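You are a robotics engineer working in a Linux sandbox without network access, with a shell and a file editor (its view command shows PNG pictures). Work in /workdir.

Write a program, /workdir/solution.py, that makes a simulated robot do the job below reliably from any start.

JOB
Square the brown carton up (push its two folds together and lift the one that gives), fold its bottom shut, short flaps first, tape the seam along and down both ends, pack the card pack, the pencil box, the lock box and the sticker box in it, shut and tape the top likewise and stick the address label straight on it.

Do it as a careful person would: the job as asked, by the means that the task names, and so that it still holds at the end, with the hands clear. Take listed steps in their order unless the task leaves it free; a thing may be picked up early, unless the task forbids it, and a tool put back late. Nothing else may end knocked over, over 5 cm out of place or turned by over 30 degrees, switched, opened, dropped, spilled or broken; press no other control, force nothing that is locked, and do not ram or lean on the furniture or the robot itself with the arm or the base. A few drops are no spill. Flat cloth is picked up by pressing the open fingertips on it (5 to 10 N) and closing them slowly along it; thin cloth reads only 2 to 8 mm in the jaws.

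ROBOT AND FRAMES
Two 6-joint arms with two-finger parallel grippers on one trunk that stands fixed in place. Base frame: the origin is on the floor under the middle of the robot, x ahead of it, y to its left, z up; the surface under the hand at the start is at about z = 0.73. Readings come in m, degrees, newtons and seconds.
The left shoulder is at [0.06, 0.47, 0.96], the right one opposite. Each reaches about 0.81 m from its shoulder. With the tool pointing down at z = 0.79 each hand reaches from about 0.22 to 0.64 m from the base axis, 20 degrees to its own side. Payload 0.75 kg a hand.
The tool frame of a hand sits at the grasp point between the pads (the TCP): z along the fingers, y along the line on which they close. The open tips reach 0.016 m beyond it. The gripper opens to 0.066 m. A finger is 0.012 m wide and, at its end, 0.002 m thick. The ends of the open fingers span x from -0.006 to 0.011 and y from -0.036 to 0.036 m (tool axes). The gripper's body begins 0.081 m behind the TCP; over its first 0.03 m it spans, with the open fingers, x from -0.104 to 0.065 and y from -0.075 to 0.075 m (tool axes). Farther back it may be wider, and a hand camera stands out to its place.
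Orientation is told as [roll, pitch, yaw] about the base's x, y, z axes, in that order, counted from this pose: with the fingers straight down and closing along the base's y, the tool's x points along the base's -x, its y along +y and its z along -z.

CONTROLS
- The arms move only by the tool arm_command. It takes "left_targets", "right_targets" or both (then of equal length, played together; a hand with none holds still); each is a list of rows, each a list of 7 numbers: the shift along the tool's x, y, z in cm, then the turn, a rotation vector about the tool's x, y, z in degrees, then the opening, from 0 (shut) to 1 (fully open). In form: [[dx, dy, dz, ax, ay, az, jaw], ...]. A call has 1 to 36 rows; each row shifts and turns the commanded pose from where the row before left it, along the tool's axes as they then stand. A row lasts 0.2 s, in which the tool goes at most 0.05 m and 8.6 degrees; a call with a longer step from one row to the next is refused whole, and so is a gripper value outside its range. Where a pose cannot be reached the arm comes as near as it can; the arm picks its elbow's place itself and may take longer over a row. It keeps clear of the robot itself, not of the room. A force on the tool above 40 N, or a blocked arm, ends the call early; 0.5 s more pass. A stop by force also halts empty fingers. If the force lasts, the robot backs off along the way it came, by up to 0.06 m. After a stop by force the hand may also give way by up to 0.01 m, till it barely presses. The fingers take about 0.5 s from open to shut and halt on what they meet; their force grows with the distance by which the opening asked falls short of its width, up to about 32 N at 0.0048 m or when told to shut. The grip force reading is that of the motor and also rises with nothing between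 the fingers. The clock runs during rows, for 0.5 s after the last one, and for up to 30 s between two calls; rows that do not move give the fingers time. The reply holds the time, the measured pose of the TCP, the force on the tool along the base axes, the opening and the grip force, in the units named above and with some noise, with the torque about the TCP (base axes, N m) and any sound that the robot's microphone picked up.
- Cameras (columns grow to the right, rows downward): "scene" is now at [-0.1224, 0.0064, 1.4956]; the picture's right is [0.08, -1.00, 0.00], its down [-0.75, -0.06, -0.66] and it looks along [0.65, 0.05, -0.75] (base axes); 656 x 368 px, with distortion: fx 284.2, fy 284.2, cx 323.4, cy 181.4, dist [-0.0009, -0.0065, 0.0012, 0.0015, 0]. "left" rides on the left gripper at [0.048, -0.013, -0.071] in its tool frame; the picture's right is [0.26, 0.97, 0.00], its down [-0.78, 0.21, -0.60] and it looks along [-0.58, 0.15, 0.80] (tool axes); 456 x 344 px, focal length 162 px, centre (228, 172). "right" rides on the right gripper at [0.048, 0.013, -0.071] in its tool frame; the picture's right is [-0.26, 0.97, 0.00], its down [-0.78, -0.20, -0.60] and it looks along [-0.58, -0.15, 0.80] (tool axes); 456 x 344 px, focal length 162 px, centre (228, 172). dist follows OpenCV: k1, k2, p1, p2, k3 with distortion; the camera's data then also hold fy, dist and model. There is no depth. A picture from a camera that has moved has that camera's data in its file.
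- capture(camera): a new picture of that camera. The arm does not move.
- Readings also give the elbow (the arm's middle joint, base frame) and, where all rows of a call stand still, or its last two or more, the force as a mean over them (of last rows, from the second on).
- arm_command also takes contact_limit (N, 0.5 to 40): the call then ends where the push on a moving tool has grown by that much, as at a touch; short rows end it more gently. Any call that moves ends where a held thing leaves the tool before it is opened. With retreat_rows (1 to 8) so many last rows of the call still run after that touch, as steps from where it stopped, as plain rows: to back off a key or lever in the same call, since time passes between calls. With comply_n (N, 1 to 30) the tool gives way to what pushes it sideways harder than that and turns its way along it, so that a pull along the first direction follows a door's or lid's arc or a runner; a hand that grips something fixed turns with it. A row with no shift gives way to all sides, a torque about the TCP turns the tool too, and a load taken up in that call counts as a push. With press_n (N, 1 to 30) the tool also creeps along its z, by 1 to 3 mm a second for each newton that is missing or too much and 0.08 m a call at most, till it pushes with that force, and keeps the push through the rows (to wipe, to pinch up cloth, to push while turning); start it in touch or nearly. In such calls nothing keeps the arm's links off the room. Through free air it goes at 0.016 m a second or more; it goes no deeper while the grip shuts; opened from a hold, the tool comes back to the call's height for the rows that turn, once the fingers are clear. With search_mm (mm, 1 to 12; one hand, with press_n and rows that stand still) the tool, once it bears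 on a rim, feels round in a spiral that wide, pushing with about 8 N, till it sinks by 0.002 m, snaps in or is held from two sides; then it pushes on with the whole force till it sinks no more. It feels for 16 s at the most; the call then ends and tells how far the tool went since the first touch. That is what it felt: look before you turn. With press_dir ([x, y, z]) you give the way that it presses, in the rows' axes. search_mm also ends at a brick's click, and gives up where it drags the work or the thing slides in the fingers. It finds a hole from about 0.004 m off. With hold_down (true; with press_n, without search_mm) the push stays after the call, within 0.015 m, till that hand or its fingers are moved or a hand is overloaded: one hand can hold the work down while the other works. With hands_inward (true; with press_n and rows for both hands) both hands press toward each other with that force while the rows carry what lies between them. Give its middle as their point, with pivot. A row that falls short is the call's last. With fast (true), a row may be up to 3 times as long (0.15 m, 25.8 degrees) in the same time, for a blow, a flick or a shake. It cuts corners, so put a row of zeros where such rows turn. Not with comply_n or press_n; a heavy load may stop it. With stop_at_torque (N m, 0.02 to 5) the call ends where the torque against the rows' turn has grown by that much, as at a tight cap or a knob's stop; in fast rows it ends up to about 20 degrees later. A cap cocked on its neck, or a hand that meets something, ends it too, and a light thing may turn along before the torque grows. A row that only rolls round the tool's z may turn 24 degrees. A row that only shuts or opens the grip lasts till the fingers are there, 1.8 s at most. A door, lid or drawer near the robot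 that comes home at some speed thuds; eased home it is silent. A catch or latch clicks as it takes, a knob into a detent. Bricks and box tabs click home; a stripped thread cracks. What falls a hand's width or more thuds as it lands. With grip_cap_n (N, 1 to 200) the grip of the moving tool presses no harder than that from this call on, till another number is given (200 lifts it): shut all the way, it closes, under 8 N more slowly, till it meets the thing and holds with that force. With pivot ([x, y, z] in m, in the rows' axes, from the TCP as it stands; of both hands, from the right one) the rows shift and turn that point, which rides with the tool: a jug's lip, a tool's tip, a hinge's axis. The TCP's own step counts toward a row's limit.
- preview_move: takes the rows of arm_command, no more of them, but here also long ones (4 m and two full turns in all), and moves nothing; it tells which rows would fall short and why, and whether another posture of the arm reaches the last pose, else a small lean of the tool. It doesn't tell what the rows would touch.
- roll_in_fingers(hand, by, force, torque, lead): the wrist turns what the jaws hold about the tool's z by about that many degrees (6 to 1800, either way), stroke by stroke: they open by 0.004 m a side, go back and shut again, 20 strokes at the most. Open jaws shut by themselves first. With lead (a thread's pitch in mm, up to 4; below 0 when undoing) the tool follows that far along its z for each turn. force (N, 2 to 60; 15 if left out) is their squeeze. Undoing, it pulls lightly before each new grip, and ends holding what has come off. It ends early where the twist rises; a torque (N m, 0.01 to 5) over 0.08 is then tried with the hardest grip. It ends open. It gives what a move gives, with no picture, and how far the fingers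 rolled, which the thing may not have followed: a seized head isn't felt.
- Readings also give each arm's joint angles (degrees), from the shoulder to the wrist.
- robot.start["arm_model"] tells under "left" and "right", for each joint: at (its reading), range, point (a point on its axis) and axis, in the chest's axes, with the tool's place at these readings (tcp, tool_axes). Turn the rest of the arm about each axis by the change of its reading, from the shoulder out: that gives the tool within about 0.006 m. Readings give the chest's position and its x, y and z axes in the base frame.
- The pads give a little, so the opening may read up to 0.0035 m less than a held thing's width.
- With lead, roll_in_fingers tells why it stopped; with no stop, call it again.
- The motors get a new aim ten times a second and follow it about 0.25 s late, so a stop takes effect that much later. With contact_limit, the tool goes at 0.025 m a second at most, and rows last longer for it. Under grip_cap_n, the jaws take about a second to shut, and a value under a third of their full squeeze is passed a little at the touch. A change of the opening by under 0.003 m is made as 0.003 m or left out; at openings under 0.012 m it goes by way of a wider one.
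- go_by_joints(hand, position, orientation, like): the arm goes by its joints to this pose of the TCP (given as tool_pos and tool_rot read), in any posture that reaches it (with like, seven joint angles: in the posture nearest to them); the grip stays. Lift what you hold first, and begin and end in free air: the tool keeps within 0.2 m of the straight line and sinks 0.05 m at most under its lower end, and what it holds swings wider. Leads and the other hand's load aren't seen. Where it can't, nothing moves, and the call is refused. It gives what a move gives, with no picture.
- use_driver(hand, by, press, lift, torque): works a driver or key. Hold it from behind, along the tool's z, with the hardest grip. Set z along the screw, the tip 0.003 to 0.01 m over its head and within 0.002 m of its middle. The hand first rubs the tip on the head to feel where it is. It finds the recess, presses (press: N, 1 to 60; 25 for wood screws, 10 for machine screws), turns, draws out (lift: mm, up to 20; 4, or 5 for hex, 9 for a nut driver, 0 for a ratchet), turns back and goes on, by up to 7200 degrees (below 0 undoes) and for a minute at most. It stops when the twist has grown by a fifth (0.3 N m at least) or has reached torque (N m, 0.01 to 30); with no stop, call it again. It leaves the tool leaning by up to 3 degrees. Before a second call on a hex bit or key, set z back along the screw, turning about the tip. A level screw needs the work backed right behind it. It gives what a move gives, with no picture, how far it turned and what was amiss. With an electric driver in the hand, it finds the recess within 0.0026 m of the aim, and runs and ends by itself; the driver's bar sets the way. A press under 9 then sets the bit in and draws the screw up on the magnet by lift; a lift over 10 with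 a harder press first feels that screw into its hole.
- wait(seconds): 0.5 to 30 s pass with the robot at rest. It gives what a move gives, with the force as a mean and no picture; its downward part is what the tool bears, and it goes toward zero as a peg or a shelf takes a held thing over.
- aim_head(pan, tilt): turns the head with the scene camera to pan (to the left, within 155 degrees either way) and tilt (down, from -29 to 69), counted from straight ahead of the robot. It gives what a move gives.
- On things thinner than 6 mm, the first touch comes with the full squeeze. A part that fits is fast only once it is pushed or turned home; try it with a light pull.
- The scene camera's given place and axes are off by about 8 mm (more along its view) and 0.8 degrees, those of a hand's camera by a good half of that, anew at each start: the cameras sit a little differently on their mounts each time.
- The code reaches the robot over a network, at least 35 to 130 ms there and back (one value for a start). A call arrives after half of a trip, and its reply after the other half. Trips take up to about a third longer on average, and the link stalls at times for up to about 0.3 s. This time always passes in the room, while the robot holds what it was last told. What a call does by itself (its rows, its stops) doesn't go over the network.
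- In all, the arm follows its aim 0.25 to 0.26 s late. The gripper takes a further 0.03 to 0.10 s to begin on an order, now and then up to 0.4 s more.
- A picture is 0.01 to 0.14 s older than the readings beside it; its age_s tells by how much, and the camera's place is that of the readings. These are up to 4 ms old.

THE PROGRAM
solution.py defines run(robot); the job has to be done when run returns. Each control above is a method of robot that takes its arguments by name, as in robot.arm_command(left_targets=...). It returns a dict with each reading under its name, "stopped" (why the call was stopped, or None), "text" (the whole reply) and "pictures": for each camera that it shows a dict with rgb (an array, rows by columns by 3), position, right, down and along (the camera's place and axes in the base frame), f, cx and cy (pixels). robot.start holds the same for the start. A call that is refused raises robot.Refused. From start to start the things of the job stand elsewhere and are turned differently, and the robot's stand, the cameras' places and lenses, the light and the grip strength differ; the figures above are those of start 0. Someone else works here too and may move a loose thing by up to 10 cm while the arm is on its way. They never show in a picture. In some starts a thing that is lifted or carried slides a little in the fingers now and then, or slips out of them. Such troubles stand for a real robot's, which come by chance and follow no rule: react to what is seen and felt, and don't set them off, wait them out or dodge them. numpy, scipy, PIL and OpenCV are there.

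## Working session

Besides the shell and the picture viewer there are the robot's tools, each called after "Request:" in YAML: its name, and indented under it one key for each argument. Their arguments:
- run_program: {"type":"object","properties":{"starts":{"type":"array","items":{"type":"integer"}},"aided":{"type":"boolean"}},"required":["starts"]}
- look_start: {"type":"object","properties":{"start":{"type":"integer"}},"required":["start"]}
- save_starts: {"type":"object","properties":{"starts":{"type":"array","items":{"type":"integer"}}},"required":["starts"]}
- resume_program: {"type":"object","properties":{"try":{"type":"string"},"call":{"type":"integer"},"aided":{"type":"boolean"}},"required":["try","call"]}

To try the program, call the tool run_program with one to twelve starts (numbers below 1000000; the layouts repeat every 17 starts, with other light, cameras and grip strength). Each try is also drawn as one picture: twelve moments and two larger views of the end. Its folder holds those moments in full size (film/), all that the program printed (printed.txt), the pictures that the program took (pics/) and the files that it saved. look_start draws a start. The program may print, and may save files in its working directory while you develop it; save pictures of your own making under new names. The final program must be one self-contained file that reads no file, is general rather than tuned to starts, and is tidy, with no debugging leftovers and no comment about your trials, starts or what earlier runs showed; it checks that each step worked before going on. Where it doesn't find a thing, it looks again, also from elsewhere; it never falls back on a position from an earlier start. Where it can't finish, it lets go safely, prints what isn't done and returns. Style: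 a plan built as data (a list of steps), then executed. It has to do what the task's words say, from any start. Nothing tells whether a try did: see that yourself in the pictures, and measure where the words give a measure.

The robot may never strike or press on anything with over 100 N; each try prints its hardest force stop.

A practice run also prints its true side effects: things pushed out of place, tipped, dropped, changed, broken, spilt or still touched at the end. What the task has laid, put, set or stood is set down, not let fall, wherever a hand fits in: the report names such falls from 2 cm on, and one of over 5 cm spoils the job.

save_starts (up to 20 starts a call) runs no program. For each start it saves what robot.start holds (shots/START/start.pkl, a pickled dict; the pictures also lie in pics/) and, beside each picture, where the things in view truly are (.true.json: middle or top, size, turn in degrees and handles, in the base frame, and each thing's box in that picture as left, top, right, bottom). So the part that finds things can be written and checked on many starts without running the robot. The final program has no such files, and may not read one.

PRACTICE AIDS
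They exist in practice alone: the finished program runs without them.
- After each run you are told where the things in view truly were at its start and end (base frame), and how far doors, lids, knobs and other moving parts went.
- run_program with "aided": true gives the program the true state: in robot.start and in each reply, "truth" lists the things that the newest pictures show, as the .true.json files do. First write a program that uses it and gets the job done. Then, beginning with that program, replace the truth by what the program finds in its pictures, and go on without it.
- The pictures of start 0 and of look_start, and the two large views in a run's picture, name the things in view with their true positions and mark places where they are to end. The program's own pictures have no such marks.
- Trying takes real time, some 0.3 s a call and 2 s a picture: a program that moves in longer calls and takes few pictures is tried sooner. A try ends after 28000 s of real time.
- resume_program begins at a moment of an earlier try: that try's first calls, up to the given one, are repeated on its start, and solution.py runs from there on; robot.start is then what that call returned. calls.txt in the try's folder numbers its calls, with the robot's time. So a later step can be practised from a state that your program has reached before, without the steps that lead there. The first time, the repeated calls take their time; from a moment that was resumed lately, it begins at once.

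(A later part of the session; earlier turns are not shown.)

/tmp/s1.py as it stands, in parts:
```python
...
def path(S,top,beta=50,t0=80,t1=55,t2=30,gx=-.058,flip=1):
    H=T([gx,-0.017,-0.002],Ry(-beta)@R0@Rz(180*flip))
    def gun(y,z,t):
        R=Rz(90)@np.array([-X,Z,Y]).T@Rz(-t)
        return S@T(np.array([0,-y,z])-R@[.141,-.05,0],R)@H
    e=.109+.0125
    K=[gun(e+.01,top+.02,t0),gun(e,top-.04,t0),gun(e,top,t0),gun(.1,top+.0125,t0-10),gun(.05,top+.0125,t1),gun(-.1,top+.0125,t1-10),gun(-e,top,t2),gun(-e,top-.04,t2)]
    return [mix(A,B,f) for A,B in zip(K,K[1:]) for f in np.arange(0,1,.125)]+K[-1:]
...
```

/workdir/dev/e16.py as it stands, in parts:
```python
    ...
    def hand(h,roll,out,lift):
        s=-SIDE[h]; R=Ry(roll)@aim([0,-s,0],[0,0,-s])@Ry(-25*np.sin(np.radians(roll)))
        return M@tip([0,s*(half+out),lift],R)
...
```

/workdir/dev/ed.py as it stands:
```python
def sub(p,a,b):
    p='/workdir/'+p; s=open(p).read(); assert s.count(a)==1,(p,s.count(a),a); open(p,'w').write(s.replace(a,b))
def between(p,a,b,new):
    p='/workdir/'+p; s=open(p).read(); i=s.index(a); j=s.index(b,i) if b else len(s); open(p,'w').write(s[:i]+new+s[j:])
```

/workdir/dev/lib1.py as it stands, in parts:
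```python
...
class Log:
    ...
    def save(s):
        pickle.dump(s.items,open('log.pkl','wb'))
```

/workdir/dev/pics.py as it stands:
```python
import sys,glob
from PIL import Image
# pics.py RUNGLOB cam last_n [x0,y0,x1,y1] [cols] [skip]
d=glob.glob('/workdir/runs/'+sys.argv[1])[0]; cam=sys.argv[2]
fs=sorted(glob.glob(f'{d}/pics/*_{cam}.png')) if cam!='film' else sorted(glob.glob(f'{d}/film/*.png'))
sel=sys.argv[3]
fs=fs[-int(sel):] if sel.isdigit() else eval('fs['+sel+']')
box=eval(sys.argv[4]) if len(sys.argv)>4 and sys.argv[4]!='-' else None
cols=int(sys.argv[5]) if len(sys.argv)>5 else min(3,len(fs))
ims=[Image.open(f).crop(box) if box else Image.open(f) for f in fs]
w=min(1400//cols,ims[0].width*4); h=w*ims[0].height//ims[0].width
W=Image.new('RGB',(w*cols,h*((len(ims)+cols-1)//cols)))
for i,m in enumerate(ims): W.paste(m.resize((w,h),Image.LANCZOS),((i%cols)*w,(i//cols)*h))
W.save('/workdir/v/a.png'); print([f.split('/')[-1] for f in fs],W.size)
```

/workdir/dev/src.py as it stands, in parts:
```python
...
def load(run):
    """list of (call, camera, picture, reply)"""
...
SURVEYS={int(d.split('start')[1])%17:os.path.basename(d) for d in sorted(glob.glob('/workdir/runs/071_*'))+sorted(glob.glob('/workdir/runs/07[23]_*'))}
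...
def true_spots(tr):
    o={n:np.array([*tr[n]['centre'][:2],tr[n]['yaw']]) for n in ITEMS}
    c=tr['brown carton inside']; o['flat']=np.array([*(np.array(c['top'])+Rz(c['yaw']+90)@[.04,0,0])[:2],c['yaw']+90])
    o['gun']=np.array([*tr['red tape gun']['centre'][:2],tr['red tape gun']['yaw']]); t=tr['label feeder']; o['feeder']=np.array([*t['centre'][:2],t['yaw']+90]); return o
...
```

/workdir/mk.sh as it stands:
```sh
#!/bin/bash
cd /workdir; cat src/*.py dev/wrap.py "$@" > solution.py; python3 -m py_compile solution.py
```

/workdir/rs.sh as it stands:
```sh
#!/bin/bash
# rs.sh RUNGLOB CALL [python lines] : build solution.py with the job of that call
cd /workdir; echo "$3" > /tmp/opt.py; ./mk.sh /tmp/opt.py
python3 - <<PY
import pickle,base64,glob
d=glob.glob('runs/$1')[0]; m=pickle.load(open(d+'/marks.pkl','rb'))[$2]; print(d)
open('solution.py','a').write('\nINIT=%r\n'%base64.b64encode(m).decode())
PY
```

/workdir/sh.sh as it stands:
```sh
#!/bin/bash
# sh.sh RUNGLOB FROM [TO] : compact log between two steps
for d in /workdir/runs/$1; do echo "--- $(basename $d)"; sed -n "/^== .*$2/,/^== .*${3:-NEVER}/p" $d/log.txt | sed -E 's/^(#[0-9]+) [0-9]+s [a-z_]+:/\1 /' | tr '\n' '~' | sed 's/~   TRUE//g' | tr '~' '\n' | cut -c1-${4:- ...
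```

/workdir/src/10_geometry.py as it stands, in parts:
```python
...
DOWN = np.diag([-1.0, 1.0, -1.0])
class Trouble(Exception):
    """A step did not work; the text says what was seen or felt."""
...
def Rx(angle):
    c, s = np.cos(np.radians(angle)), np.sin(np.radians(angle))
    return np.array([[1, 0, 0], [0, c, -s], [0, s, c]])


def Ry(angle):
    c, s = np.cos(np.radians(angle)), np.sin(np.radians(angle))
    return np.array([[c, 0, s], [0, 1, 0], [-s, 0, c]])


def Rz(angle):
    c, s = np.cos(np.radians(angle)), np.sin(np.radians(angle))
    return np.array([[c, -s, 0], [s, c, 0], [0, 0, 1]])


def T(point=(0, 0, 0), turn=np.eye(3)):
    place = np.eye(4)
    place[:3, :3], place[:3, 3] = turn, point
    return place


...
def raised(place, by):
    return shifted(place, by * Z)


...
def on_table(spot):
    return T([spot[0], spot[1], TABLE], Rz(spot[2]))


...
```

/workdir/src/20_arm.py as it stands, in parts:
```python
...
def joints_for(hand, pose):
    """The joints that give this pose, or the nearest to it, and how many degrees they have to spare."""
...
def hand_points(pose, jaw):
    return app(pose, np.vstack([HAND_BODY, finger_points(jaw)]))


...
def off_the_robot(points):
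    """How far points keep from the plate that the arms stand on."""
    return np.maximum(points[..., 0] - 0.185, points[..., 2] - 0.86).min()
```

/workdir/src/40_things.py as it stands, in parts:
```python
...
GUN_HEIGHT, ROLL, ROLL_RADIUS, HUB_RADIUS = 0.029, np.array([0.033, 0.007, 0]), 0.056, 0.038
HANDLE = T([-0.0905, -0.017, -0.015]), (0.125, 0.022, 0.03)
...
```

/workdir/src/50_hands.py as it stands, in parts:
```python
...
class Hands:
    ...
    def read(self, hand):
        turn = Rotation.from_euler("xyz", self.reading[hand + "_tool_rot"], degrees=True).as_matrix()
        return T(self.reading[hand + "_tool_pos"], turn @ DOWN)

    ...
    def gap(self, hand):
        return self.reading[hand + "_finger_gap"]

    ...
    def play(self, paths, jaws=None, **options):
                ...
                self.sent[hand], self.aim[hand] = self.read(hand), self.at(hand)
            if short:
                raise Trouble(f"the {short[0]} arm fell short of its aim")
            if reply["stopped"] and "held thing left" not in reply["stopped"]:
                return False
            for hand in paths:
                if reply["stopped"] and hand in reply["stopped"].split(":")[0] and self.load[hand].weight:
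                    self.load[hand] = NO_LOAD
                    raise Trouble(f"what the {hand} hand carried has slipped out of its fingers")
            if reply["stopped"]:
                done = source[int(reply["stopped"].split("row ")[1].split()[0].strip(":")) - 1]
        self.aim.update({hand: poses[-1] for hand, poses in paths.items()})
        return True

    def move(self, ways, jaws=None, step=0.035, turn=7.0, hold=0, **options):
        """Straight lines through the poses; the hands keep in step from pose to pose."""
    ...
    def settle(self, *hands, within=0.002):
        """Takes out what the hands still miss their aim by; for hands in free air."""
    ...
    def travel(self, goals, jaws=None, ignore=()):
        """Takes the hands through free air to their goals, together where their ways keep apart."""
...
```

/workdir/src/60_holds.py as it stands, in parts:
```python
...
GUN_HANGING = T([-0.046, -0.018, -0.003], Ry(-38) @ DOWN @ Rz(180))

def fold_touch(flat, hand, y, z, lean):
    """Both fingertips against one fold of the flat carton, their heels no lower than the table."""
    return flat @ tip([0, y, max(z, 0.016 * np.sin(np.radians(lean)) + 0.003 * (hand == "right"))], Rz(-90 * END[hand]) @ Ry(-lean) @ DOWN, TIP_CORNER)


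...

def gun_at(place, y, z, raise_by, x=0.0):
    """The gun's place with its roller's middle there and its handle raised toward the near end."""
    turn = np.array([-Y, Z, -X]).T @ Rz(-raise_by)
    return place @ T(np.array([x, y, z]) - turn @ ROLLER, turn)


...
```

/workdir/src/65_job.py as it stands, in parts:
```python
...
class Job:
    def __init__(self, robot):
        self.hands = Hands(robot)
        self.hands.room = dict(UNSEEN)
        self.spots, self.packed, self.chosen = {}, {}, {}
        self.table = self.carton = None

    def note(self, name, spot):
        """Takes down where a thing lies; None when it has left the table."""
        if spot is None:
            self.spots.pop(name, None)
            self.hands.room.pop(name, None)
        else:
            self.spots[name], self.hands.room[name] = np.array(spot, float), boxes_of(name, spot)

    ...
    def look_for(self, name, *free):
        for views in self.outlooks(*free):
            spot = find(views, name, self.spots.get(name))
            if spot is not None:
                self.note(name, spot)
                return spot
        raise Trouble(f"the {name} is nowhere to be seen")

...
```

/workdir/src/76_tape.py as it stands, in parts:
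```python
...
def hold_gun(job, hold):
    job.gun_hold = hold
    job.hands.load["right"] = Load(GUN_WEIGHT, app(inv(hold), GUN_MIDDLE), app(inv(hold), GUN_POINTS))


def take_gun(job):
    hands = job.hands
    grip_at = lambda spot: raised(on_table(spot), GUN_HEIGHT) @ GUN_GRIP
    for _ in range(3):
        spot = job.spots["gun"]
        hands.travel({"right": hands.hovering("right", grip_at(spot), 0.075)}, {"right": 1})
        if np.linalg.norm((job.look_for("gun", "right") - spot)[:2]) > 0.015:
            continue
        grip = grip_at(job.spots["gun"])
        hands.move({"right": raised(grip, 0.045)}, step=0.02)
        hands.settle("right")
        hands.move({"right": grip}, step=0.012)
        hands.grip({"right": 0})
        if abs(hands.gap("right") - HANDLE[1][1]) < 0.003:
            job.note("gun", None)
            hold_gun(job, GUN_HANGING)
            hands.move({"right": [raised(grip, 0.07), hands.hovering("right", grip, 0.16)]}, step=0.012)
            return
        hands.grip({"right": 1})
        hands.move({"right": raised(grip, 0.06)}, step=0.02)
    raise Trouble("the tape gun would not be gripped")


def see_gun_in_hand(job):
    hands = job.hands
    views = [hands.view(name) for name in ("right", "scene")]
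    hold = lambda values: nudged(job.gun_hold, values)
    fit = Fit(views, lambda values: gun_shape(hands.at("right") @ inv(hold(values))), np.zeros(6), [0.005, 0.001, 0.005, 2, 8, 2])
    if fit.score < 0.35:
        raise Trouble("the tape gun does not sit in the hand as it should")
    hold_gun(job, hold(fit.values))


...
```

Request:
resume_program:
  try: "083_start14"
  call: 125
  aided: true

```text
start 14: the program ran to its end; ended at 287 s after 38 calls; force stops 0; side effects: parcel back bottom is still touched; parcel front bottom is still touched; picture: runs/093_start14/film.png
truly, at the start (base frame, m): card pack middle [0.382, 0.125, 0.742], turned -87.0 degrees; brown carton inside top [0.447, -0.075, 0.808], turned -90.0 degrees; pencil box middle [0.55, 0.074, 0.739], turned -6.0 degrees; lock box middle [0.482, 0.229, 0.746], turned 33.0 degrees; sticker box middle [0.477, 0.318, 0.744], turned -27.0 degrees; address label middle [0.63, 0.16, 0.806], turned -90.0 degrees; brown carton front bottom flap middle [0.403, -0.075, 0.732], turned to 0.0 degrees (shut 90.0, open 0.0); brown carton left bottom flap middle [0.407, -0.045, 0.738], turned to 0.0 degrees (shut 90.0, open 0.0); brown carton back bottom flap middle [0.403, -0.225, 0.741], turned to 0.0 degrees (shut 90.0, open 0.0); brown carton left wall middle [0.487, -0.045, 0.738], turned to 2.0 degrees (shut 90.0, open 0.0); brown carton back wall middle [0.487, -0.225, 0.741], turned to 178.0 degrees (shut 90.0, open 0.0); brown carton left top flap middle [0.567, -0.045, 0.738], turned to 0.0 degrees (shut 90.0, open 0.0); brown carton front top flap middle [0.571, -0.075, 0.732], turned to 0.0 degrees (shut 90.0, open 0.0); brown carton back top flap middle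 [0.571, -0.225, 0.741], turned to 0.0 degrees (shut 90.0, open 0.0)
truly, at the end (base frame, m): brown carton middle [0.368, -0.166, 0.851], turned -28.0 degrees; card pack middle [0.388, 0.396, 0.742], turned -179.0 degrees; brown carton inside top [0.404, -0.098, 0.891], turned -28.0 degrees; pencil box middle [0.546, 0.396, 0.739], turned -179.0 degrees; lock box middle [0.482, 0.229, 0.746], turned 33.0 degrees; sticker box middle [0.477, 0.318, 0.744], turned -27.0 degrees; brown carton left bottom flap middle [0.345, -0.069, 0.893], turned to 89.6 degrees (shut 90.0, open 0.0); brown carton front bottom flap middle [0.386, -0.132, 0.9], turned to 85.4 degrees (shut 90.0, open 0.0); brown carton back bottom flap middle [0.427, -0.067, 0.898], turned to 88.6 degrees (shut 90.0, open 0.0); red tape gun middle [0.499, -0.493, 0.759], turned 10.0 degrees; brown carton left wall middle [0.312, -0.05, 0.851], turned to 87.5 degrees (shut 90.0, open 0.0); brown carton back wall middle [0.445, -0.033, 0.851], turned to 92.5 degrees (shut 90.0, open 0.0); brown carton right bottom flap middle [0.468, -0.13, 0.893], turned to 89.7 degrees (shut 90.0, open 0.0); brown carton left top flap middle [0.311, -0.05, 0.771], turned to -0.6 degrees (shut 90.0, open 0.0); brown carton right wall middle [0.501, -0.149, 0.851], turned to 87.5 degrees (shut 90.0, open 0.0); brown carton back top flap middle [0.443, -0.036, 0.768], turned to 4.3 degrees (shut 90.0, open 0.0)
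truly, parts that move: brown carton front bottom flap turns from 90 (shut) to 0 (open) degrees: 0 at the start, 0 to 90.3 on the way, 85.4 at the end; brown carton left bottom flap turns from 90 (shut) to 0 (open) degrees: 0 at the start, 0 to 111.2 on the way, 89.6 at the end; brown carton back bottom flap turns from 90 (shut) to 0 (open) degrees: 0 at the start, -1.8 to 90.3 on the way, 88.6 at the end; brown carton left wall turns from 90 (shut) to 0 (open) degrees: 2 at the start, 2 to 88.1 on the way, 87.5 at the end; brown carton back wall turns from 90 (shut) to 0 (open) degrees: 178 at the start, 91.9 to 178 on the way, 92.5 at the end; brown carton left top flap turns from 90 (shut) to 0 (open) degrees: 0 at the start, -0.6 to 0 on the way, -0.6 at the end; brown carton front top flap turns from 90 (shut) to 0 (open) degrees: 0 at the start, -3.2 to 4.8 on the way, -1.9 at the end; brown carton back top flap turns from 90 (shut) to 0 (open) degrees: 0 at the start, -2.1 to 5.9 on the way, 4.3 at the end
```

```bash
cd /workdir && ./sh.sh '093*' 'long flaps' NEVER 260 | tail -n +15
```

```text
#138 swing_flaps l 342,-30,925 e 6,-3,17 F 2,-0,13 g 39.4 | 
#139 move l 346,-24,915 e 6,-14,36 F 2,-2,24 g 5.7 | 
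#140 travel r 364,-173,1022 e 0,0,-3 F 5,5,2 g 45.8 | 
#141 move r 366,-170,971 e 1,-0,0 F 1,0,3 g 45.8 | 
#142 grip r 366,-174,966 e -0,-4,-4 F 1,-2,3 g 4.4 | 
#143 swing_flaps r 389,-141,966 e 3,-6,2 F -2,-5,6 g 32.6 | l 349,-22,915 e 17,-5,35 F 2,4,22 g 6.6 | 
#144 swing_flaps r 409,-119,924 e 10,1,13 F 3,2,13 g 34.1 | l 356,-18,915 e 16,-8,36 F 4,-2,21 g 6.2 | 
#145 move r 416,-110,916 e 10,1,19 F 0,-2,14 g 40.7 | 
#147 move l 373,-82,918 e 6,2,4 F 2,2,4 g 8.8 |   BBF=90 BTF=5 FBF=90 FTF=-2 LBF=90 LW=88 RBF=90 at 406,-99,851 yaw 62
#149 move l 373,-81,914 e 14,-7,47 F 5,-4,24 g 4.4 |   BBF=90 BTF=5 FBF=90 FTF=-2 LBF=90 LW=88 RBF=90 at 406,-99,851 yaw 62
#151 move r 411,-107,972 e 2,0,-5 F 1,-1,-3 g 41.1 | 
#152 travel r 348,-360,996 e 1,1,2 F 5,2,1 g 41.1 |   BBF=90 BTF=5 FBF=87 FTF=-2 LBF=90 LW=88 RBF=90 at 406,-99,851 yaw 62
   OWN at 406,-102,62 skew -1 flaps 90,90,90,90
== 155 [8] take the tape gun
#156 travel r 465,-502,832 e -0,1,0 F 1,0,2 g 66.0 | 
#159 move r 466,-501,802 e 0,0,-0 F 2,1,2 g 66.0 | 
#160 move r 464,-501,756 e -2,0,-1 F 0,1,3 g 66.0 | 
#161 grip r 463,-503,754 e -3,-2,-3 F -5,2,3 g 22.2 | 
   STOP stopped in row 7 (right hand): the held thing left the tool; the commanded pose is now the measured one
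Trouble what the right hand carried has slipped out of its fingers  BBF=89 BTF=4 FBF=85 LBF=90 LW=88 RBF=90 at 406,-100,851 yaw 62
real 136
```

```bash
cd /workdir && python3 - <<'E'
import pickle
for run in ('085_start14','093_start14'):
  L=pickle.load(open(f'/workdir/runs/{run}/log.pkl','rb'))
  for n,k,r in L:
    if n=='arm_command' and 'right_targets' in k and r['right_tool_pos'][1]<-.4: print(r['t'], len(k['right_targets']), r['right_tool_pos'], r['right_tool_rot'], r['right_finger_gap'], r['right_grip_force'], r['right_ft_force'], r['right_moment'], r.get('heard'), r['stopped'])
    for t in r.get('truth',[]):
        if 'gun' in t['name'] and n=='capture': print('   ',k,{a:t[a] for a in ('centre','yaw','tilt','handles') if a in t})
E
grep -n "def gun_shape" -B14 -A14 src/40_things.py; ls runs/093*/film
```

```text
277.4 25 [0.4573, -0.5001, 0.8291] [3.1, 20.4, -164.9] 0.066 0.1 [1.3, 0.0, 2.6] [-0.04, 0.08, 0.09] None None
    {'camera': 'scene'} {'centre': [0.506, -0.476, 0.759], 'yaw': 10.0, 'tilt': 0, 'handles': [[0.417, -0.509, 0.759]]}
    {'camera': 'right'} {'centre': [0.506, -0.476, 0.759], 'yaw': 10.0, 'tilt': 0, 'handles': [[0.417, -0.509, 0.759]]}
279.4 2 [0.4568, -0.4987, 0.7984] [2.7, 19.6, -163.8] 0.066 0.1 [-1.9, 0.3, 3.1] [0.02, 0.04, -0.02] None None
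    {'camera': 'scene'} {'centre': [0.506, -0.476, 0.759], 'yaw': 10.0, 'tilt': 0, 'handles': [[0.417, -0.509, 0.759]]}
280.2 1 [0.4572, -0.4997, 0.7973] [3.4, 19.9, -163.2] 0.066 0.1 [3.7, -2.0, -1.8] [0.04, 0.06, 0.01] None None
281.0 1 [0.4573, -0.4971, 0.7985] [2.9, 20.0, -163.6] 0.066 0.0 [4.2, -2.1, -3.0] [-0.03, -0.05, 0.02] None None
282.3 4 [0.4557, -0.4965, 0.7544] [2.7, 20.0, -164.1] 0.066 0.0 [-0.4, 0.2, 2.4] [0.07, 0.07, -0.02] None None
    {'camera': 'scene'} {'centre': [0.506, -0.476, 0.759], 'yaw': 10.0, 'tilt': 0, 'handles': [[0.417, -0.509, 0.759]]}
284.0 3 [0.4572, -0.4965, 0.7541] [2.7, 20.3, -163.8] 0.0222 25.4 [-1.1, 0.0, 2.9] [-0.11, -0.17, -0.18] None None
287.4 14 [0.4606, -0.4977, 0.9147] [3.2, 20.5, -164.4] 0.0218 25.2 [0.6, -1.4, -8.9] [-0.16, 0.18, 0.06] None None
    {'camera': 'scene'} {'centre': [0.51, -0.471, 0.898], 'yaw': 12.0, 'tilt': 29, 'handles': [[0.433, -0.505, 0.943]]}
    {'camera': 'scene'} {'centre': [0.51, -0.471, 0.898], 'yaw': 12.0, 'tilt': 29, 'handles': [[0.433, -0.505, 0.943]]}
    {'camera': 'right'} {'centre': [0.552, -0.194, 1.071], 'yaw': 16.0, 'tilt': 102, 'handles': [[0.506, -0.196, 1.155]]}
    {'camera': 'scene'} {'centre': [0.552, -0.194, 1.071], 'yaw': 16.0, 'tilt': 102, 'handles': [[0.506, -0.196, 1.154]]}
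    {'camera': 'left'} {'centre': [0.552, -0.194, 1.071], 'yaw': 16.0, 'tilt': 102, 'handles': [[0.506, -0.196, 1.154]]}
    {'camera': 'scene'} {'centre': [0.552, -0.194, 1.071], 'yaw': 16.0, 'tilt': 102, 'handles': [[0.506, -0.196, 1.154]]}
279.8 25 [0.4672, -0.4963, 0.8303] [3.0, 20.4, -165.0] 0.066 0.1 [0.9, 0.0, 1.9] [0.01, 0.05, 0.05] None None
    {'camera': 'scene'} {'centre': [0.506, -0.476, 0.759], 'yaw': 10.0, 'tilt': 0, 'handles': [[0.417, -0.509, 0.759]]}
    {'camera': 'right'} {'centre': [0.506, -0.476, 0.759], 'yaw': 10.0, 'tilt': 0, 'handles': [[0.417, -0.509, 0.759]]}
282.1 2 [0.468, -0.4949, 0.7997] [2.9, 20.3, -163.6] 0.066 0.1 [1.6, 1.3, 2.5] [-0.02, 0.06, 0.01] None None
283.4 4 [0.4652, -0.4948, 0.7539] [2.9, 20.0, -163.2] 0.066 0.0 [0.1, 1.0, 3.0] [0.03, 0.08, 0.03] None None
285.0 3 [0.4646, -0.4965, 0.7525] [2.9, 19.7, -163.4] 0.0222 25.1 [-4.6, 1.5, 2.6] [-0.22, -0.28, -0.13] None None
287.3 14 [0.4731, -0.498, 0.8346] [3.5, 21.3, -164.0] 0.0 18.9 [-1.7, 0.8, 0.3] [0.02, -0.11, -0.04] None stopped in row 7 (right hand): the held thing left the tool; the commanded pose is now the measured one
    {'camera': 'scene'} {'centre': [0.499, -0.493, 0.759], 'yaw': 10.0, 'tilt': 0, 'handles': [[0.411, -0.526, 0.759]]}
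51-def feeder_shape(place):
52-    """The feeder; its x leads away from the label that sticks out of it."""
53-    return np.zeros((0, 4, 3)), box_shape(place, FEEDER_SIZE)[1]
54-
55-
56-def flat_shape(place):
57-    """The flat carton; its place is under the middle of the lower long wall, y toward the left fold."""
58-    lines = [[[x, y0, z0], [x, y1, z1]] for x in (-0.121, -0.044, 0.044, 0.121)
59-             for y0, z0, y1, z1 in ((0.104, 0.008, -0.044, 0.012), (-0.046, 0.012, -0.254, 0.012))]
60-    lines += [[[x0, y, z], [x1, y, z]] for y, z in ((0.105, 0.006), (-0.045, 0.012), (-0.255, 0.010))
61-              for x0, x1 in ((-0.121, -0.046), (-0.044, 0.044), (0.046, 0.121))]
62-    return plain(app(place, lines)), NO_FACES
63-
64-
65:def gun_shape(place, side=1):
66-    """The handle and one side of the roll; x leads from the handle to the roller, z along the roll's axis."""
67-    turns = np.radians(np.arange(0, 360, 24))
68-    circle = np.stack([np.cos(turns), np.sin(turns), 0 * turns], 1)
69-    rings = [ROLL + circle * radius * 1.007 + side * 0.024 * Z for radius in (ROLL_RADIUS, HUB_RADIUS)]
70-    return joined([(outline(app(place, rings)), NO_FACES), box_shape(place @ HANDLE[0], HANDLE[1])])
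71-
72-
73-def shape_of(name, spot):
74-    """A thing as it lies on the table."""
75-    place = on_table(spot)
76-    if name in ITEMS:
77-        return box_shape(place, ITEMS[name].size)
78-    return {"flat": flat_shape, "feeder": feeder_shape, "gun": lambda at: gun_shape(raised(at, GUN_HEIGHT))}[name](place)
79-
00_211s.png
01_211s.png
02_226s.png
03_251s.png
04_264s.png
05_264s.png
06_268s.png
07_269s.png
08_274s.png
09_280s.png
10_287s.png
11_287s.png
```

```bash
cd /workdir && grep -n "HANDLE\b\|^ROLL\|GUN_HEIGHT\|GUN_POINTS" src/40_things.py src/62_sketches.py | head; grep -n -i "gun" dev/e2[5-9].py dev/e3[0-5].py | cut -c1-230 | head -24; python3 dev/pics.py '085*' right 1 - 1;  python3 - <<'E'
from PIL import Image
import glob
a=Image.open(sorted(glob.glob('/workdir/runs/085*/pics/*_left.png'))[-1]); b=Image.open(sorted(glob.glob('/workdir/runs/085*/pics/*_scene.png'))[-1]).crop((330,0,560,172)).resize((460,344),Image.LANCZOS); c=Image.open(sorted(glob.glob('/workdir/runs/085*/pics/*_right.png'))[-1])
W=Image.new('RGB',(1380,344)); [W.paste(m,(460*i,0)) for i,m in enumerate((a,b,c))]; W.save('/workdir/v/a.png')
E
```

```text
src/40_things.py:17:GUN_HEIGHT, ROLL, ROLL_RADIUS, HUB_RADIUS = 0.029, np.array([0.033, 0.007, 0]), 0.056, 0.038
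src/40_things.py:18:HANDLE = T([-0.0905, -0.017, -0.015]), (0.125, 0.022, 0.03)
src/40_things.py:70:    return joined([(outline(app(place, rings)), NO_FACES), box_shape(place @ HANDLE[0], HANDLE[1])])
src/40_things.py:78:    return {"flat": flat_shape, "feeder": feeder_shape, "gun": lambda at: gun_shape(raised(at, GUN_HEIGHT))}[name](place)
src/62_sketches.py:12:GUN_POINTS = np.vstack([box_points(raised(place, -TABLE - GUN_HEIGHT), size) for place, size in boxes_of("gun", [0, 0, 0])])
src/62_sketches.py:50:        points += [app(gun, GUN_POINTS) for gun in guns] + [carton_points(0, height, (rest, 0, rest, 0))]
dev/e26.py:24:    g=b.truth['red tape gun']; G=T(g['centre'],Rz(g['yaw']))
dev/e26.py:29:    G=true_gun(b,(b.at('right')@inv(H))[:3,:3]); H=inv(G)@b.at('right'); print('H',H[:3,3],rotv(H[:3,:3]@Rz(180)@R0))
dev/e27.py:27:    g=b.truth['red tape gun']; G=T(g['centre'],Rz(g['yaw']))
dev/e27.py:32:    G=true_gun(b,(b.at('right')@inv(H))[:3,:3]); H=inv(G)@b.at('right'); print('H',H[:3,3],rotv(H[:3,:3]@Rz(180)@R0)); b.mem['H']=H; b.mem['S']=S; b.call('aim_head',pan=-8,tilt=50); snap(b)
dev/e28.py:3:    g=lambda s,z,t,x=0:gunpose(S,s,z,t,x)@b.mem['H']
dev/e29.py:3:    g=lambda s,z,t,x=0:gunpose(S,s,z,t,x)@b.mem['H']
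dev/e31.py:3:    g=lambda s,z,t,x=0:gunpose(S,s,z,t,x)@b.mem['H']
dev/e32.py:3:    g=lambda s,z,t,x=0:gunpose(S,s,z,t,x)@b.mem['H']
dev/e33.py:3:    g=lambda s,z,t,x=0:gunpose(S,s,z,t,x)@b.mem['H']
dev/e35.py:3:    g=lambda s,z,t,x=0:gunpose(S,s,z,t,x)@b.mem['H']
['200_right.png'] (1400, 1056)
```

View /workdir/v/a.png

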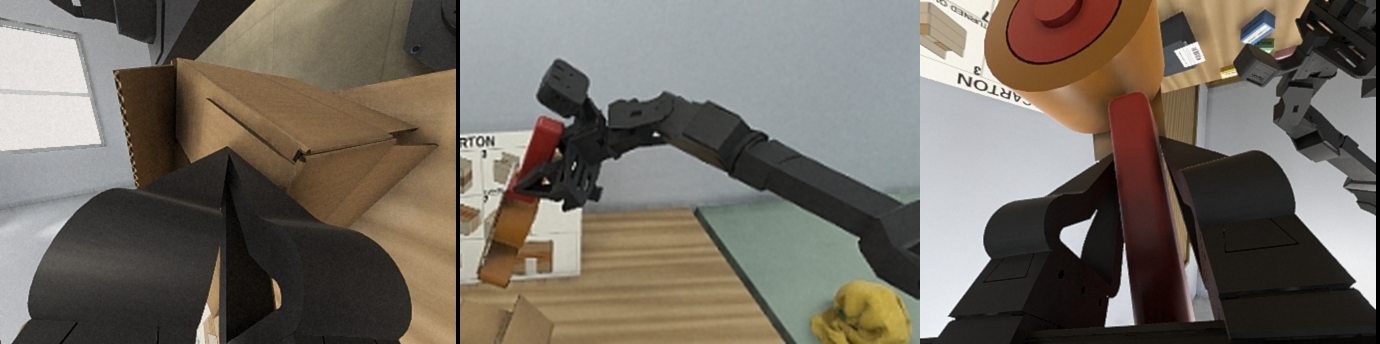

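```bash
cd /workdir && sed -n 27,33p dev/e27.py | cut -c1-420; cat dev/e35.py | cut -c1-330; grep -h "^H " runs/04[0-3]*/printed.txt | head
```

```text
    g=b.truth['red tape gun']; G=T(g['centre'],Rz(g['yaw']))
    H=T([-0.056,-0.017,-0.002],Ry(-20)@R0@Rz(180))
    b.swing('right',sh(G@H,[0,0,.1]),jaw=1,tag='over'); b.move('right',G@H,step=.012,tag='down'); b.grip('right',0,tag='grip')
    b.move('right',sh(G@H,[.02,0,.1]),sh(G@H,[.03,0,.2]),step=.012,tag='lift'); snap(b)
    H=T([-0.052,-0.017,-0.002],Ry(-30)@R0@Rz(180))
    G=true_gun(b,(b.at('right')@inv(H))[:3,:3]); H=inv(G)@b.at('right'); print('H',H[:3,3],rotv(H[:3,:3]@Rz(180)@R0)); b.mem['H']=H; b.mem['S']=S; b.call('aim_head',pan=-8,tilt=50); snap(b)
def body(b):
    S=T([.427,-.062,.73],Rz(71)); top=.170
    g=lambda s,z,t,x=0:gunpose(S,s,z,t,x)@b.mem['H']
    b.move('right',g(-.15,top-.03,25),g(-.16,top+.04,35),step=.012); gstate(b,S)
    b.move('left',sh(b.cmd['left'],[0,.01,.05]),sh(b.cmd['left'],[-.05,.2,.08]))
    b.move('right',g(-.05,top+.08,50),g(0,top+.08,60,-.05),g(.08,.26,70,-.18)); 
    G=T([.416,-.476,.759],Rz(10)); H=T([-.05,-.02,0],Ry(-36)@R0@Rz(180))
    b.swing('right',sh(G@H,[0,0,.12]));
    b.move('right',sh(G@H,[0,0,.02]),step=.012); touch(b,'right',[0,0,-.03],limit=6); b.grip('right',1)
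    b.move('right',sh(b.cmd['right'],[0.02,0,.15])); snap(b)
    look(b,'left',[.42,.2,.88],[.53,.16,.8]); snap(b,'left')
    look(b,'left',[.48,.29,.84],[.53,.16,.8],low=.77); snap(b,'left')
    print(b.fresh.get('address label'),b.fresh.get('label feeder'))
H [-0.037 -0.02   0.003] [  0.718 -30.375  -0.435]
H [-0.038 -0.02   0.005] [  0.529 -24.96   -0.471]
H [-0.043 -0.02   0.001] [ -0.167 -36.209  -0.038]
```

```bash
cd /workdir && cat dev/src.py | head -60 | cut -c1-200; cat src/62_sketches.py
```

```text
import glob as _g
for _f in sorted(_g.glob('/workdir/src/*.py')): exec(compile(open(_f).read(),_f,'exec'))
import pickle,json,glob,os,sys,time
np.set_printoptions(precision=3,suppress=True,linewidth=190)
def read(r,h): return T(r[h+'_tool_pos'],Rotation.from_euler('xyz',r[h+'_tool_rot'],degrees=True).as_matrix()@DOWN)
from PIL import Image
def load(run):
    """list of (call, camera, picture, reply)"""
    d=glob.glob('/workdir/runs/'+run)[0]; out=[]; last={}; J={}
    for f in sorted(glob.glob(d+'/pics/*.json')): J[f]=json.load(open(f))
    used=set()
    for i,(n,k,r) in enumerate(x for x in pickle.load(open(d+"/log.pkl","rb")) if x[0]!='joints'):
        last=r={**last,**r}
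        for c,p in r['pictures'].items():
            f=[x for x,j in J.items() if x not in used and x.endswith(c+'.json') and np.allclose(j['position'],p['position'],atol=1e-4) and abs(j.get('age_s',0)-p.get('age_s',0))<1e-4]
            if f: used.add(f[0]); out.append((i,c,dict(p,rgb=np.array(Image.open(f[0].replace('.json','.png')).convert('RGB'))),r))
    return out
def draw(view,shape,place=None,s=2,crop=None,mask=False):
    im=view.rgb.copy()
    if mask: im[view.free<.5]=(im[view.free<.5]*.5+[0,0,90]).astype(np.uint8)
    im=cv2.resize(im,None,fx=s,fy=s,interpolation=cv2.INTER_CUBIC); P=Pieces(view,shape,place)
    if len(P.edge):
        P.nearest_edges()
        for e,f,t,h in zip(P.ends,P.found,P.trust,P.hidden[:,4]):
            a,b=((e+.5)*s-.5)*16; a,b=a*.75+b*.25,a*.25+b*.75
            cv2.line(im,tuple(a.astype(int)),tuple(b.astype(int)),(0,120,255) if h else (0,255,0) if t>.4 and abs(f)<1.5 else (255,0,0),1,cv2.LINE_AA,4)
    if crop: im=im[int(crop[1]*s):int(crop[3]*s),int(crop[0]*s):int(crop[2]*s)]
    return im
def sheet(ims,cols,name='a'):
    h=max(i.shape[0] for i in ims); w=max(i.shape[1] for i in ims); ims=[np.pad(i,((0,h-i.shape[0]),(0,w-i.shape[1]),(0,0))) for i in ims]; ims+=[ims[0]*0]*(-len(ims)%cols)
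    Image.fromarray(np.vstack([np.hstack(ims[i:i+cols]) for i in range(0,len(ims),cols)])).save(f'/workdir/v/{name}.png')
SURVEYS={int(d.split('start')[1])%17:os.path.basename(d) for d in sorted(glob.glob('/workdir/runs/071_*'))+sorted(glob.glob('/workdir/runs/07[23]_*'))}
def truth_of(L):
    tr={}
    for i,c,p,r in L:
        for t in r.get('truth',[]): tr[t['name']]=t
    return tr
def true_spots(tr):
    o={n:np.array([*tr[n]['centre'][:2],tr[n]['yaw']]) for n in ITEMS}
    c=tr['brown carton inside']; o['flat']=np.array([*(np.array(c['top'])+Rz(c['yaw']+90)@[.04,0,0])[:2],c['yaw']+90])
    o['gun']=np.array([*tr['red tape gun']['centre'][:2],tr['red tape gun']['yaw']]); t=tr['label feeder']; o['feeder']=np.array([*t['centre'][:2],t['yaw']+90]); return o
def miss(n,a,b):
    d=np.array(a)-b; d[2]=wrap(d[2],90 if n=='sticker box' else 180 if n in ITEMS else 360); return d*[1000,1000,1]
import io
class Unpick(pickle.Unpickler):
    def persistent_load(s,n): return globals()[n]
def job_at(run,call=None):
    m=pickle.load(open(glob.glob('/workdir/runs/'+run)[0]+'/marks.pkl','rb')); return Unpick(io.BytesIO(m[call if call is not None else max(m)])).load()[0]
def views_of(run,job,calls=None):
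    out=[]
    for i,c,p,r in load(run):
        if calls is None or i in calls:
            v=View(p,job.hands.camera(c,camera_place(p))); v.name,v.told,v.call,v.reply=c,camera_place(p),i,r; out.append(v)
    return out
# ---------------------------------------------------------------- the room that the steps take up

Sketch = namedtuple("Sketch", "poses points feet")
FLAP_HANDS = ("left", "left", "right", "right")
FOLD_LEANS = {"left": 13, "right": 22}
OPENING = np.array([[35, 0, 20, 20, 12], [80, 0, 45, 10, 8], [105, 12, 55, 0, 8], [135, 25, 70, 0, 8], [110, 8, 60, 0, 6], [85, 0, 50, 0, 2]])
LYING_SKEW = -20.0
TOGGLE_OUT = ((0.032, -0.005, 0.005, 25, 5), (0.012, -0.015, 0.04, 15, 10), (-0.005, -0.03, 0.075, 12, 15), (-0.01, -0.04, 0.12, 12, 15))
STANDING, SPREAD = T([0.012, 0.009, 0], Rz(-45)), -27.0
FLIP_HEIGHT, FLIP_PITCH = 0.022, 26.0
STACKS = {"card pack": (1, None), "pencil box": (-1, None), "lock box": (-1, "pencil box"), "sticker box": (1, "card pack")}
GUN_POINTS = np.vstack([box_points(raised(place, -TABLE - GUN_HEIGHT), size) for place, size in boxes_of("gun", [0, 0, 0])])


def sketch(poses, points, feet):
    """What a step takes up round the origin of its spot: (hand, pose, jaw), further points, and points that need the table under them."""
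    return Sketch([pose[:2] for pose in poses], np.vstack([hand_points(*pose[1:]) for pose in poses] + points), feet)


def carton_points(turn, height, flaps=OPEN, skew=0.0, lying=False):
    return box_points(*carton_box(Carton([0, 0, turn], skew, flaps, height, lying))) - TABLE * Z


def diagonal(spot, height, flipped=False):
    """The line through two upright edges of the carton round which it is turned over."""
    return raised(on_table(spot), height) @ T(turn=Rz(90 + (DIAGONAL if flipped else -DIAGONAL)))


def popping_sketch():
    poses = [(hand, fold_touch(T(), hand, y, z, FOLD_LEANS[hand]), 0.7) for hand, y in zip(SIDE, (0.123, -0.275)) for z in (0.002, 0.05)]
    return sketch(poses, [box_points(FLAT_MIDDLE, FLAT_SIZE)], rectangle(FLAT_MIDDLE, (0.07, 0.36)))


def opening_sketch():
    poses = [(hand, pose, 0.7) for angle, roll, *leans, force in OPENING[1:] for hand, (pose, _) in opening(T(), angle, roll, leans, force).items()]
    pinch = raised(place_of(Carton([0, 0, 0], LYING_SKEW, OPEN, ON_FLAPS, True)), -TABLE) @ roof_pinch(LYING_SKEW)
    poses += [("right", shifted(pinch, by), 1) for by in ([0, 0, 0], [-0.028, 0, -0.025])]
    return sketch(poses, [carton_points(0, ON_FLAPS, skew=LYING_SKEW, lying=True)], rectangle(T(), (0.13, 0.21)))


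def working_sketch():
    poses, points = [], [carton_points(turn, ON_FLAPS) for turn in (-45, -30, -15, 0)]
    for height, rest in ((ON_FLAPS, 0), (ON_BOTTOM, SPREAD)):
        place = T(height * Z)
        poses += [(hand, flap_pinch(place, flap, angle)[0], 0.5) for flap, hand in enumerate(FLAP_HANDS) for angle in ((rest, 92), (0, 112))[flap % 2]]
        poses += [("left", flap_pinch(place, 0, angle, firm=1)[0], 0.5) for angle in (rest, 45)]
        poses += [("right", toggle(place, 0.045, 0, -0.02), 1), ("left", holding(place, -0.018, 0.04), 0), ("left", holding(place, 0.045, 0.06), 0)]
        guns = [gun_at(place, *at) for at in ((-0.135, 0.07, 82), (-0.12, 0.005, 82), (0, 0.06, 55), (0.121, 0.045, 30), (0.121, 0.01, 30))]
        poses += [("right", gun @ GUN_HANGING, 0.33) for gun in guns]
        points += [app(gun, GUN_POINTS) for gun in guns] + [carton_points(0, height, (rest, 0, rest, 0))]
    line = raised(diagonal([0, 0, 0], ON_FLAPS - FLIP_HEIGHT), -TABLE)
    poses += [(hand, corner_grip(line, hand, 0, FLIP_PITCH, off), 1) for hand in SIDE for off in (0, 0.04)]
    stood = raised(STANDING, ON_FLAPS)
    poses += [("right", stood @ roof_pinch(LYING_SKEW, 0), 1), ("left", flap_pinch(stood, 1, 0, LYING_SKEW)[0], 1)]
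    return sketch(poses, points, rectangle(T(), (0.07, 0.14)))


def packing_sketch():
    place, line = T(ON_BOTTOM * Z), raised(diagonal([0, 0, 0], ON_BOTTOM + FLIP_HEIGHT, True), -TABLE)
    poses = [(hand, corner_grip(line, hand, 180, -FLIP_PITCH, off), 1) for hand in SIDE for off in (0, 0.04)]
    poses += [("left", stack_place(place, end, 0.06) @ item_grip(0, 0, 0.014), 1) for end in (1, -1)]
    poses += [(hand, spreading(place, hand, angle), 0) for hand in SIDE for angle in (0, -70)]
    poses += [(FLAP_HANDS[flap], flap_pinch(place, flap, 0)[0], 1) for flap in (1, 3)]
    return sketch(poses, [carton_points(turn, ON_BOTTOM) for turn in (0, 30)], rectangle(T(), (0.07, 0.12)))


SKETCHES = {"popping": popping_sketch(), "opening": opening_sketch(), "working": working_sketch(), "packing": packing_sketch()}
```

```bash
cd /workdir && cat > dev/g1.py <<'E'
import sys; sys.path.insert(0,'/workdir/dev')
from src import *
for s,run in sorted(SURVEYS.items()):
    tr={}
    for n,k,r in pickle.load(open(f'/workdir/runs/{run}/log.pkl','rb')):
        for t in r.get('truth',[]): tr[t['name']]=t
    g=true_spots(tr)['gun']; o=[]
    for pitch in (20,30,36):
        P=raised(on_table(g),GUN_HEIGHT)@T([-.05,-.017,-.002],Ry(-pitch)@DOWN@Rz(180))
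        j,sp=joints_for('right',P); o.append(f"{pitch}: q5 {j[4]:.0f} spare {sp:.0f}/{joints_for('right',raised(P,.07))[1]:.0f} plate {off_the_robot(hand_points(P,1))*1000:.0f}")
    print(s,g,*o,sep=' | ')
E
python3 dev/g1.py
```

```text
0 | [ 0.426 -0.47   3.   ] | 20: q5 3 spare -3/11 plate 52 | 30: q5 18 spare 9/-1 plate 41 | 36: q5 29 spare 6/5 plate 36
1 | [ 0.472 -0.613 -8.   ] | 20: q5 12 spare 6/17 plate 94 | 30: q5 11 spare 5/7 plate 83 | 36: q5 20 spare 14/6 plate 78
2 | [ 0.409 -0.562 36.   ] | 20: q5 28 spare 22/31 plate 67 | 30: q5 33 spare 27/28 plate 57 | 36: q5 37 spare 27/27 plate 54
3 | [ 0.448 -0.599 -7.   ] | 20: q5 9 spare 3/15 plate 71 | 30: q5 14 spare 8/6 plate 59 | 36: q5 23 spare 17/8 plate 55
4 | [ 0.406 -0.526 10.   ] | 20: q5 11 spare 5/16 plate 34 | 30: q5 21 spare 11/11 plate 23 | 36: q5 30 spare 8/8 plate 18
5 | [ 0.456 -0.576 10.   ] | 20: q5 17 spare 11/21 plate 84 | 30: q5 19 spare 13/16 plate 73 | 36: q5 25 spare 19/18 plate 68
6 | [ 0.48 -0.61 11.  ] | 20: q5 22 spare 16/26 plate 108 | 30: q5 21 spare 15/21 plate 97 | 36: q5 26 spare 20/21 plate 93
7 | [ 0.456 -0.626 10.   ] | 20: q5 21 spare 15/25 plate 84 | 30: q5 22 spare 16/22 plate 73 | 36: q5 27 spare 21/23 plate 68
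8 | [ 0.506 -0.526 10.   ] | 20: q5 16 spare 10/21 plate 134 | 30: q5 14 spare 8/12 plate 123 | 36: q5 20 spare 14/11 plate 118
9 | [ 0.406 -0.575 22.   ] | 20: q5 21 spare 15/26 plate 43 | 30: q5 27 spare 21/22 plate 33 | 36: q5 32 spare 20/20 plate 28
10 | [ 0.425 -0.508  1.   ] | 20: q5 5 spare -1/12 plate 51 | 30: q5 18 spare 10/2 plate 40 | 36: q5 29 spare 7/7 plate 35
11 | [ 0.44  -0.377  9.   ] | 20: q5 3 spare -3/2 plate 67 | 30: q5 15 spare 2/-3 plate 56 | 36: q5 26 spare 0/3 plate 52
12 | [ 0.406 -0.476 10.   ] | 20: q5 7 spare 1/12 plate 34 | 30: q5 21 spare 7/6 plate 23 | 36: q5 32 spare 4/4 plate 18
13 | [ 0.474 -0.565 24.   ] | 20: q5 24 spare 18/28 plate 113 | 30: q5 26 spare 20/26 plate 103 | 36: q5 30 spare 24/27 plate 99
14 | [ 0.506 -0.476 10.   ] | 20: q5 12 spare 6/18 plate 134 | 30: q5 11 spare 5/7 plate 123 | 36: q5 19 spare 13/6 plate 118
15 | [ 0.406 -0.626 10.   ] | 20: q5 20 spare 14/24 plate 34 | 30: q5 24 spare 18/23 plate 23 | 36: q5 30 spare 21/21 plate 18
16 | [  0.453  -0.524 -12.   ] | 20: q5 3 spare -3/-0 plate 75 | 30: q5 14 spare 1/-3 plate 64 | 36: q5 25 spare -1/2 plate 59
```

```bash
cd /workdir && cat src/70_boxes.py | sed -n 1,100p; grep -n "GUN_GRIP" src/*.py
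```

```text
# ---------------------------------------------------------------- picking and placing the small boxes

def jaw_for(name):
    return min(1.0, (ITEMS[name].size[1] + 0.018) / WIDE_OPEN)


def turns_of(name):
    size = ITEMS[name].size
    return (0, 90, 180, 270) if size[0] == size[1] else (0, 180)


def grip_room(job, name, hand, pose):
    """The room that a hand has round this grip of a box, and on its way out; up to 12 mm counts."""
    hands = job.hands
    if hands.spare(hand, pose) < 3:
        return -1.0
    return min(0.012, hands.clearance(hand, [pose, backed(pose, 0.02), backed(pose, 0.045)], jaw_for(name), (name,)))


def packing_grip(job, name, spot):
    """A nearly upright grip of the left hand, which fits into the carton; None if there is none."""
    grips = [item_grip(turn, pitch, 0.014 * (pitch > -5)) for pitch in (0, -8, -14) for turn in turns_of(name)]
    return next((grip for grip in grips if grip_room(job, name, "left", on_table(spot) @ grip) > 0.008), None)


def take(job, name, choose):
    """Picks a box up; choose gives the hand and the grip for its spot."""
    hands = job.hands
    job.look_for(name, "left")
    for _ in range(4):
        spot = job.spots[name]
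        hand, grip, *more = choose()
        hands.travel({hand: hands.hovering(hand, backed(on_table(spot) @ grip, 0.045), 0.02)}, {hand: jaw_for(name)})
        turn = wrap(job.look_for(name, hand)[2] - spot[2], 360 / len(turns_of(name)))
        job.note(name, [*job.spots[name][:2], spot[2] + turn])
        if np.linalg.norm(job.spots[name][:2] - spot[:2]) > 0.012 or abs(turn) > 10:
            continue
        pose = on_table(job.spots[name]) @ grip
        hands.travel({hand: backed(pose, 0.04)}, ignore=(name,))
        hands.settle(hand)
        hands.move({hand: pose}, step=0.012)
        hands.settle(hand, within=0.003)
        hands.grip({hand: 0}, 12)
        if abs(hands.gap(hand) - ITEMS[name].size[1] + 0.002) < 0.004:
            job.note(name, None)
            hands.load[hand] = Load(0.8, np.zeros(3), box_points(inv(grip), ITEMS[name].size))
            hands.move({hand: [raised(pose, 0.006), raised(backed(pose, 0.04), 0.006)]}, step=0.015)
            return hand, grip, *more
        hands.grip({hand: jaw_for(name)})
        hands.move({hand: backed(pose, 0.05)}, step=0.015)
    raise Trouble(f"the {name} would not be gripped")


def still_holding(job, hand, name):
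    if job.hands.gap(hand) < ITEMS[name].size[1] - 0.012:
        job.hands.load[hand] = NO_LOAD
        raise Trouble(f"the {name} has slipped out of the fingers")


def set_down(job, hand, name, pose):
    """Lowers a held box from just over its place until it bears on something, and lets go."""
    hands = job.hands
    still_holding(job, hand, name)
    hands.settle(hand)
    hands.move({hand: pressing(hand, raised(pose, -0.002), -4 * Z)}, step=0.008)
    hands.load[hand] = NO_LOAD
    hands.grip({hand: jaw_for(name)})


def parking_plan(job, name):
    """A hand, a grip and a spot out of the way where the left hand can take the box for packing."""
    here, size = job.spots[name], ITEMS[name].size
    grips = [(hand, item_grip(turn, pitch, along), abs(pitch) + 200 * abs(along)) for hand in SIDE for turn in turns_of(name)
             for pitch in (0, 15, -15, 30, -30, 42, -42) for along in ((0,) if size[0] < 0.08 else (0, 0.02, -0.02))]
    rated = [(grip_room(job, name, hand, on_table(here) @ grip) - 0.00002 * cost, hand, grip) for hand, grip, cost in grips]
    rated = sorted((entry for entry in rated if entry[0] > 0.002), key=lambda entry: -entry[0])
    others = [box for other in job.spots if other != name for box in job.hands.room[other]]
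    outline_of = lambda spot: box_points(on_table(spot), size, 0.025)

    def free_spots(xs, ys, reserved):
        merits = []
        for spot in map(np.array, itertools.product(xs, ys, (0, 30, 60, 90, 120, 150))):
            inside = job.on_top(rectangle(on_table(spot), size))
            if inside > 0.012 and box_distance(reserved, on_table(spot), size).min() > 0.016:
                gap = min(box_distance(outline_of(spot), *box).min() for box in others)
                if gap > 0.016:
                    merits.append((min(gap, 0.03) + min(inside, 0.02) + 0.02 * spot[1] - 0.03 * max(gap - 0.04, 0), spot))
        return [spot for _, spot in sorted(merits, key=lambda pair: -pair[0])]

    for spots in (free_spots(np.arange(0.24, 0.62, 0.015), np.arange(0.08, 0.46, 0.015), job.reserved()),
                  free_spots(np.arange(0.26, 0.46, 0.02), np.arange(-0.06, 0.14, 0.02), np.zeros((1, 3)))):
        for spot in spots[:150]:
            if packing_grip(job, name, spot) is not None:
                for _, hand, grip in rated[:12]:
                    for turn in (0, 180):
                        if grip_room(job, name, hand, on_table(spot + [0, 0, turn]) @ grip) > 0.01:
                            return hand, grip, spot + [0, 0, turn]
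    raise Trouble(f"there is no grip and no free place for the {name}")


src/60_holds.py:7:GUN_GRIP = T([-0.046, -0.017, -0.002], Ry(-20) @ DOWN @ Rz(180))
src/76_tape.py:14:    grip_at = lambda spot: raised(on_table(spot), GUN_HEIGHT) @ GUN_GRIP
```

```bash
cd /workdir && python3 - <<'E'
exec(open('/workdir/dev/ed.py').read())
between('src/60_holds.py','GUN_GRIP = ','def fold_touch','''GUN_HANGING = T([-0.05, -0.018, -0.002], Ry(-41) @ DOWN @ Rz(180))


''')
sub('src/60_holds.py','def gun_at(','''def gun_grip(roll):
    """The right hand on the gun's handle, so aslant that the handle's tail soon rests against the hand."""
    return T([-0.05, -0.017, -0.002], Rx(roll) @ Ry(-36) @ DOWN @ Rz(180))


def gun_at(''')
between('src/76_tape.py','def take_gun','def see_gun','''def lying_grip(hands, spot):
    """The grip on the lying gun that keeps the wrist farthest from its stops."""
    grips = {roll: raised(on_table(spot), GUN_HEIGHT) @ gun_grip(roll) for roll in (0, 3, -3, 6, -6)}
    spare = lambda grip: min(8, *(hands.spare("right", raised(grip, up)) for up in (0, 0.04, 0.08)))
    return grips[max(grips, key=lambda roll: spare(grips[roll]) - 0.3 * abs(roll))]


def take_gun(job):
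    hands = job.hands
    for _ in range(4):
        spot = job.spots["gun"]
        hands.travel({"right": raised(lying_grip(hands, spot), 0.075)}, {"right": 1})
        if np.linalg.norm((job.look_for("gun", "right") - spot)[:2]) > 0.015:
            continue
        grip = lying_grip(hands, job.spots["gun"])
        hands.move({"right": raised(grip, 0.045)}, step=0.02)
        hands.settle("right")
        hands.move({"right": grip}, step=0.012)
        hands.grip({"right": 0})
        if abs(hands.gap("right") - HANDLE[1][1]) < 0.003:
            hold_gun(job, GUN_HANGING)
            with suppress(Slipped):
                hands.move({"right": raised(grip, 0.08)}, step=0.012)
                job.gun_home = job.spots["gun"]
                return job.note("gun", None)
        hands.grip({"right": 1})
        hands.move({"right": raised(grip, 0.075)}, step=0.02)
    raise Trouble("the tape gun would not be gripped")


''')
sub('src/50_hands.py','raise Trouble(f"what the {hand} hand','raise Slipped(f"what the {hand} hand')
E
sed -n 1,30p src/10_geometry.py
```

```text
"""Erects a flat carton, tapes its bottom, packs four boxes in it, tapes its top and labels it.

Lengths are in metres and angles in degrees. A place or pose is a 4 x 4 matrix in the base frame.
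"""
import itertools
from collections import namedtuple

import cv2
import numpy as np
from scipy.ndimage import gaussian_filter1d, maximum_filter1d
from scipy.spatial.distance import cdist
from scipy.spatial.transform import Rotation

TABLE = 0.73
X, Y, Z = np.eye(3)
DOWN = np.diag([-1.0, 1.0, -1.0])


class Trouble(Exception):
    """A step did not work; the text says what was seen or felt."""


# ---------------------------------------------------------------- geometry

def Rx(angle):
    c, s = np.cos(np.radians(angle)), np.sin(np.radians(angle))
    return np.array([[1, 0, 0], [0, c, -s], [0, s, c]])


def Ry(angle):
```

```bash
cd /workdir && python3 - <<'E'
exec(open('/workdir/dev/ed.py').read())
sub('src/10_geometry.py','from collections import namedtuple\n','from collections import namedtuple\nfrom contextlib import suppress\n')
sub('src/10_geometry.py','''seen or felt."""
''','''seen or felt."""


class Slipped(Trouble):
    """A hand has lost what it carried."""
''')
sub('src/65_job.py','self.table = self.carton = None','self.table = self.carton = self.gun_home = self.gun_hold = None')
E
./rs.sh 093_start14 155 "PROBE={'hold_down','tape'}; once('fold','take','tape')"
```

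```text
runs/093_start14
```

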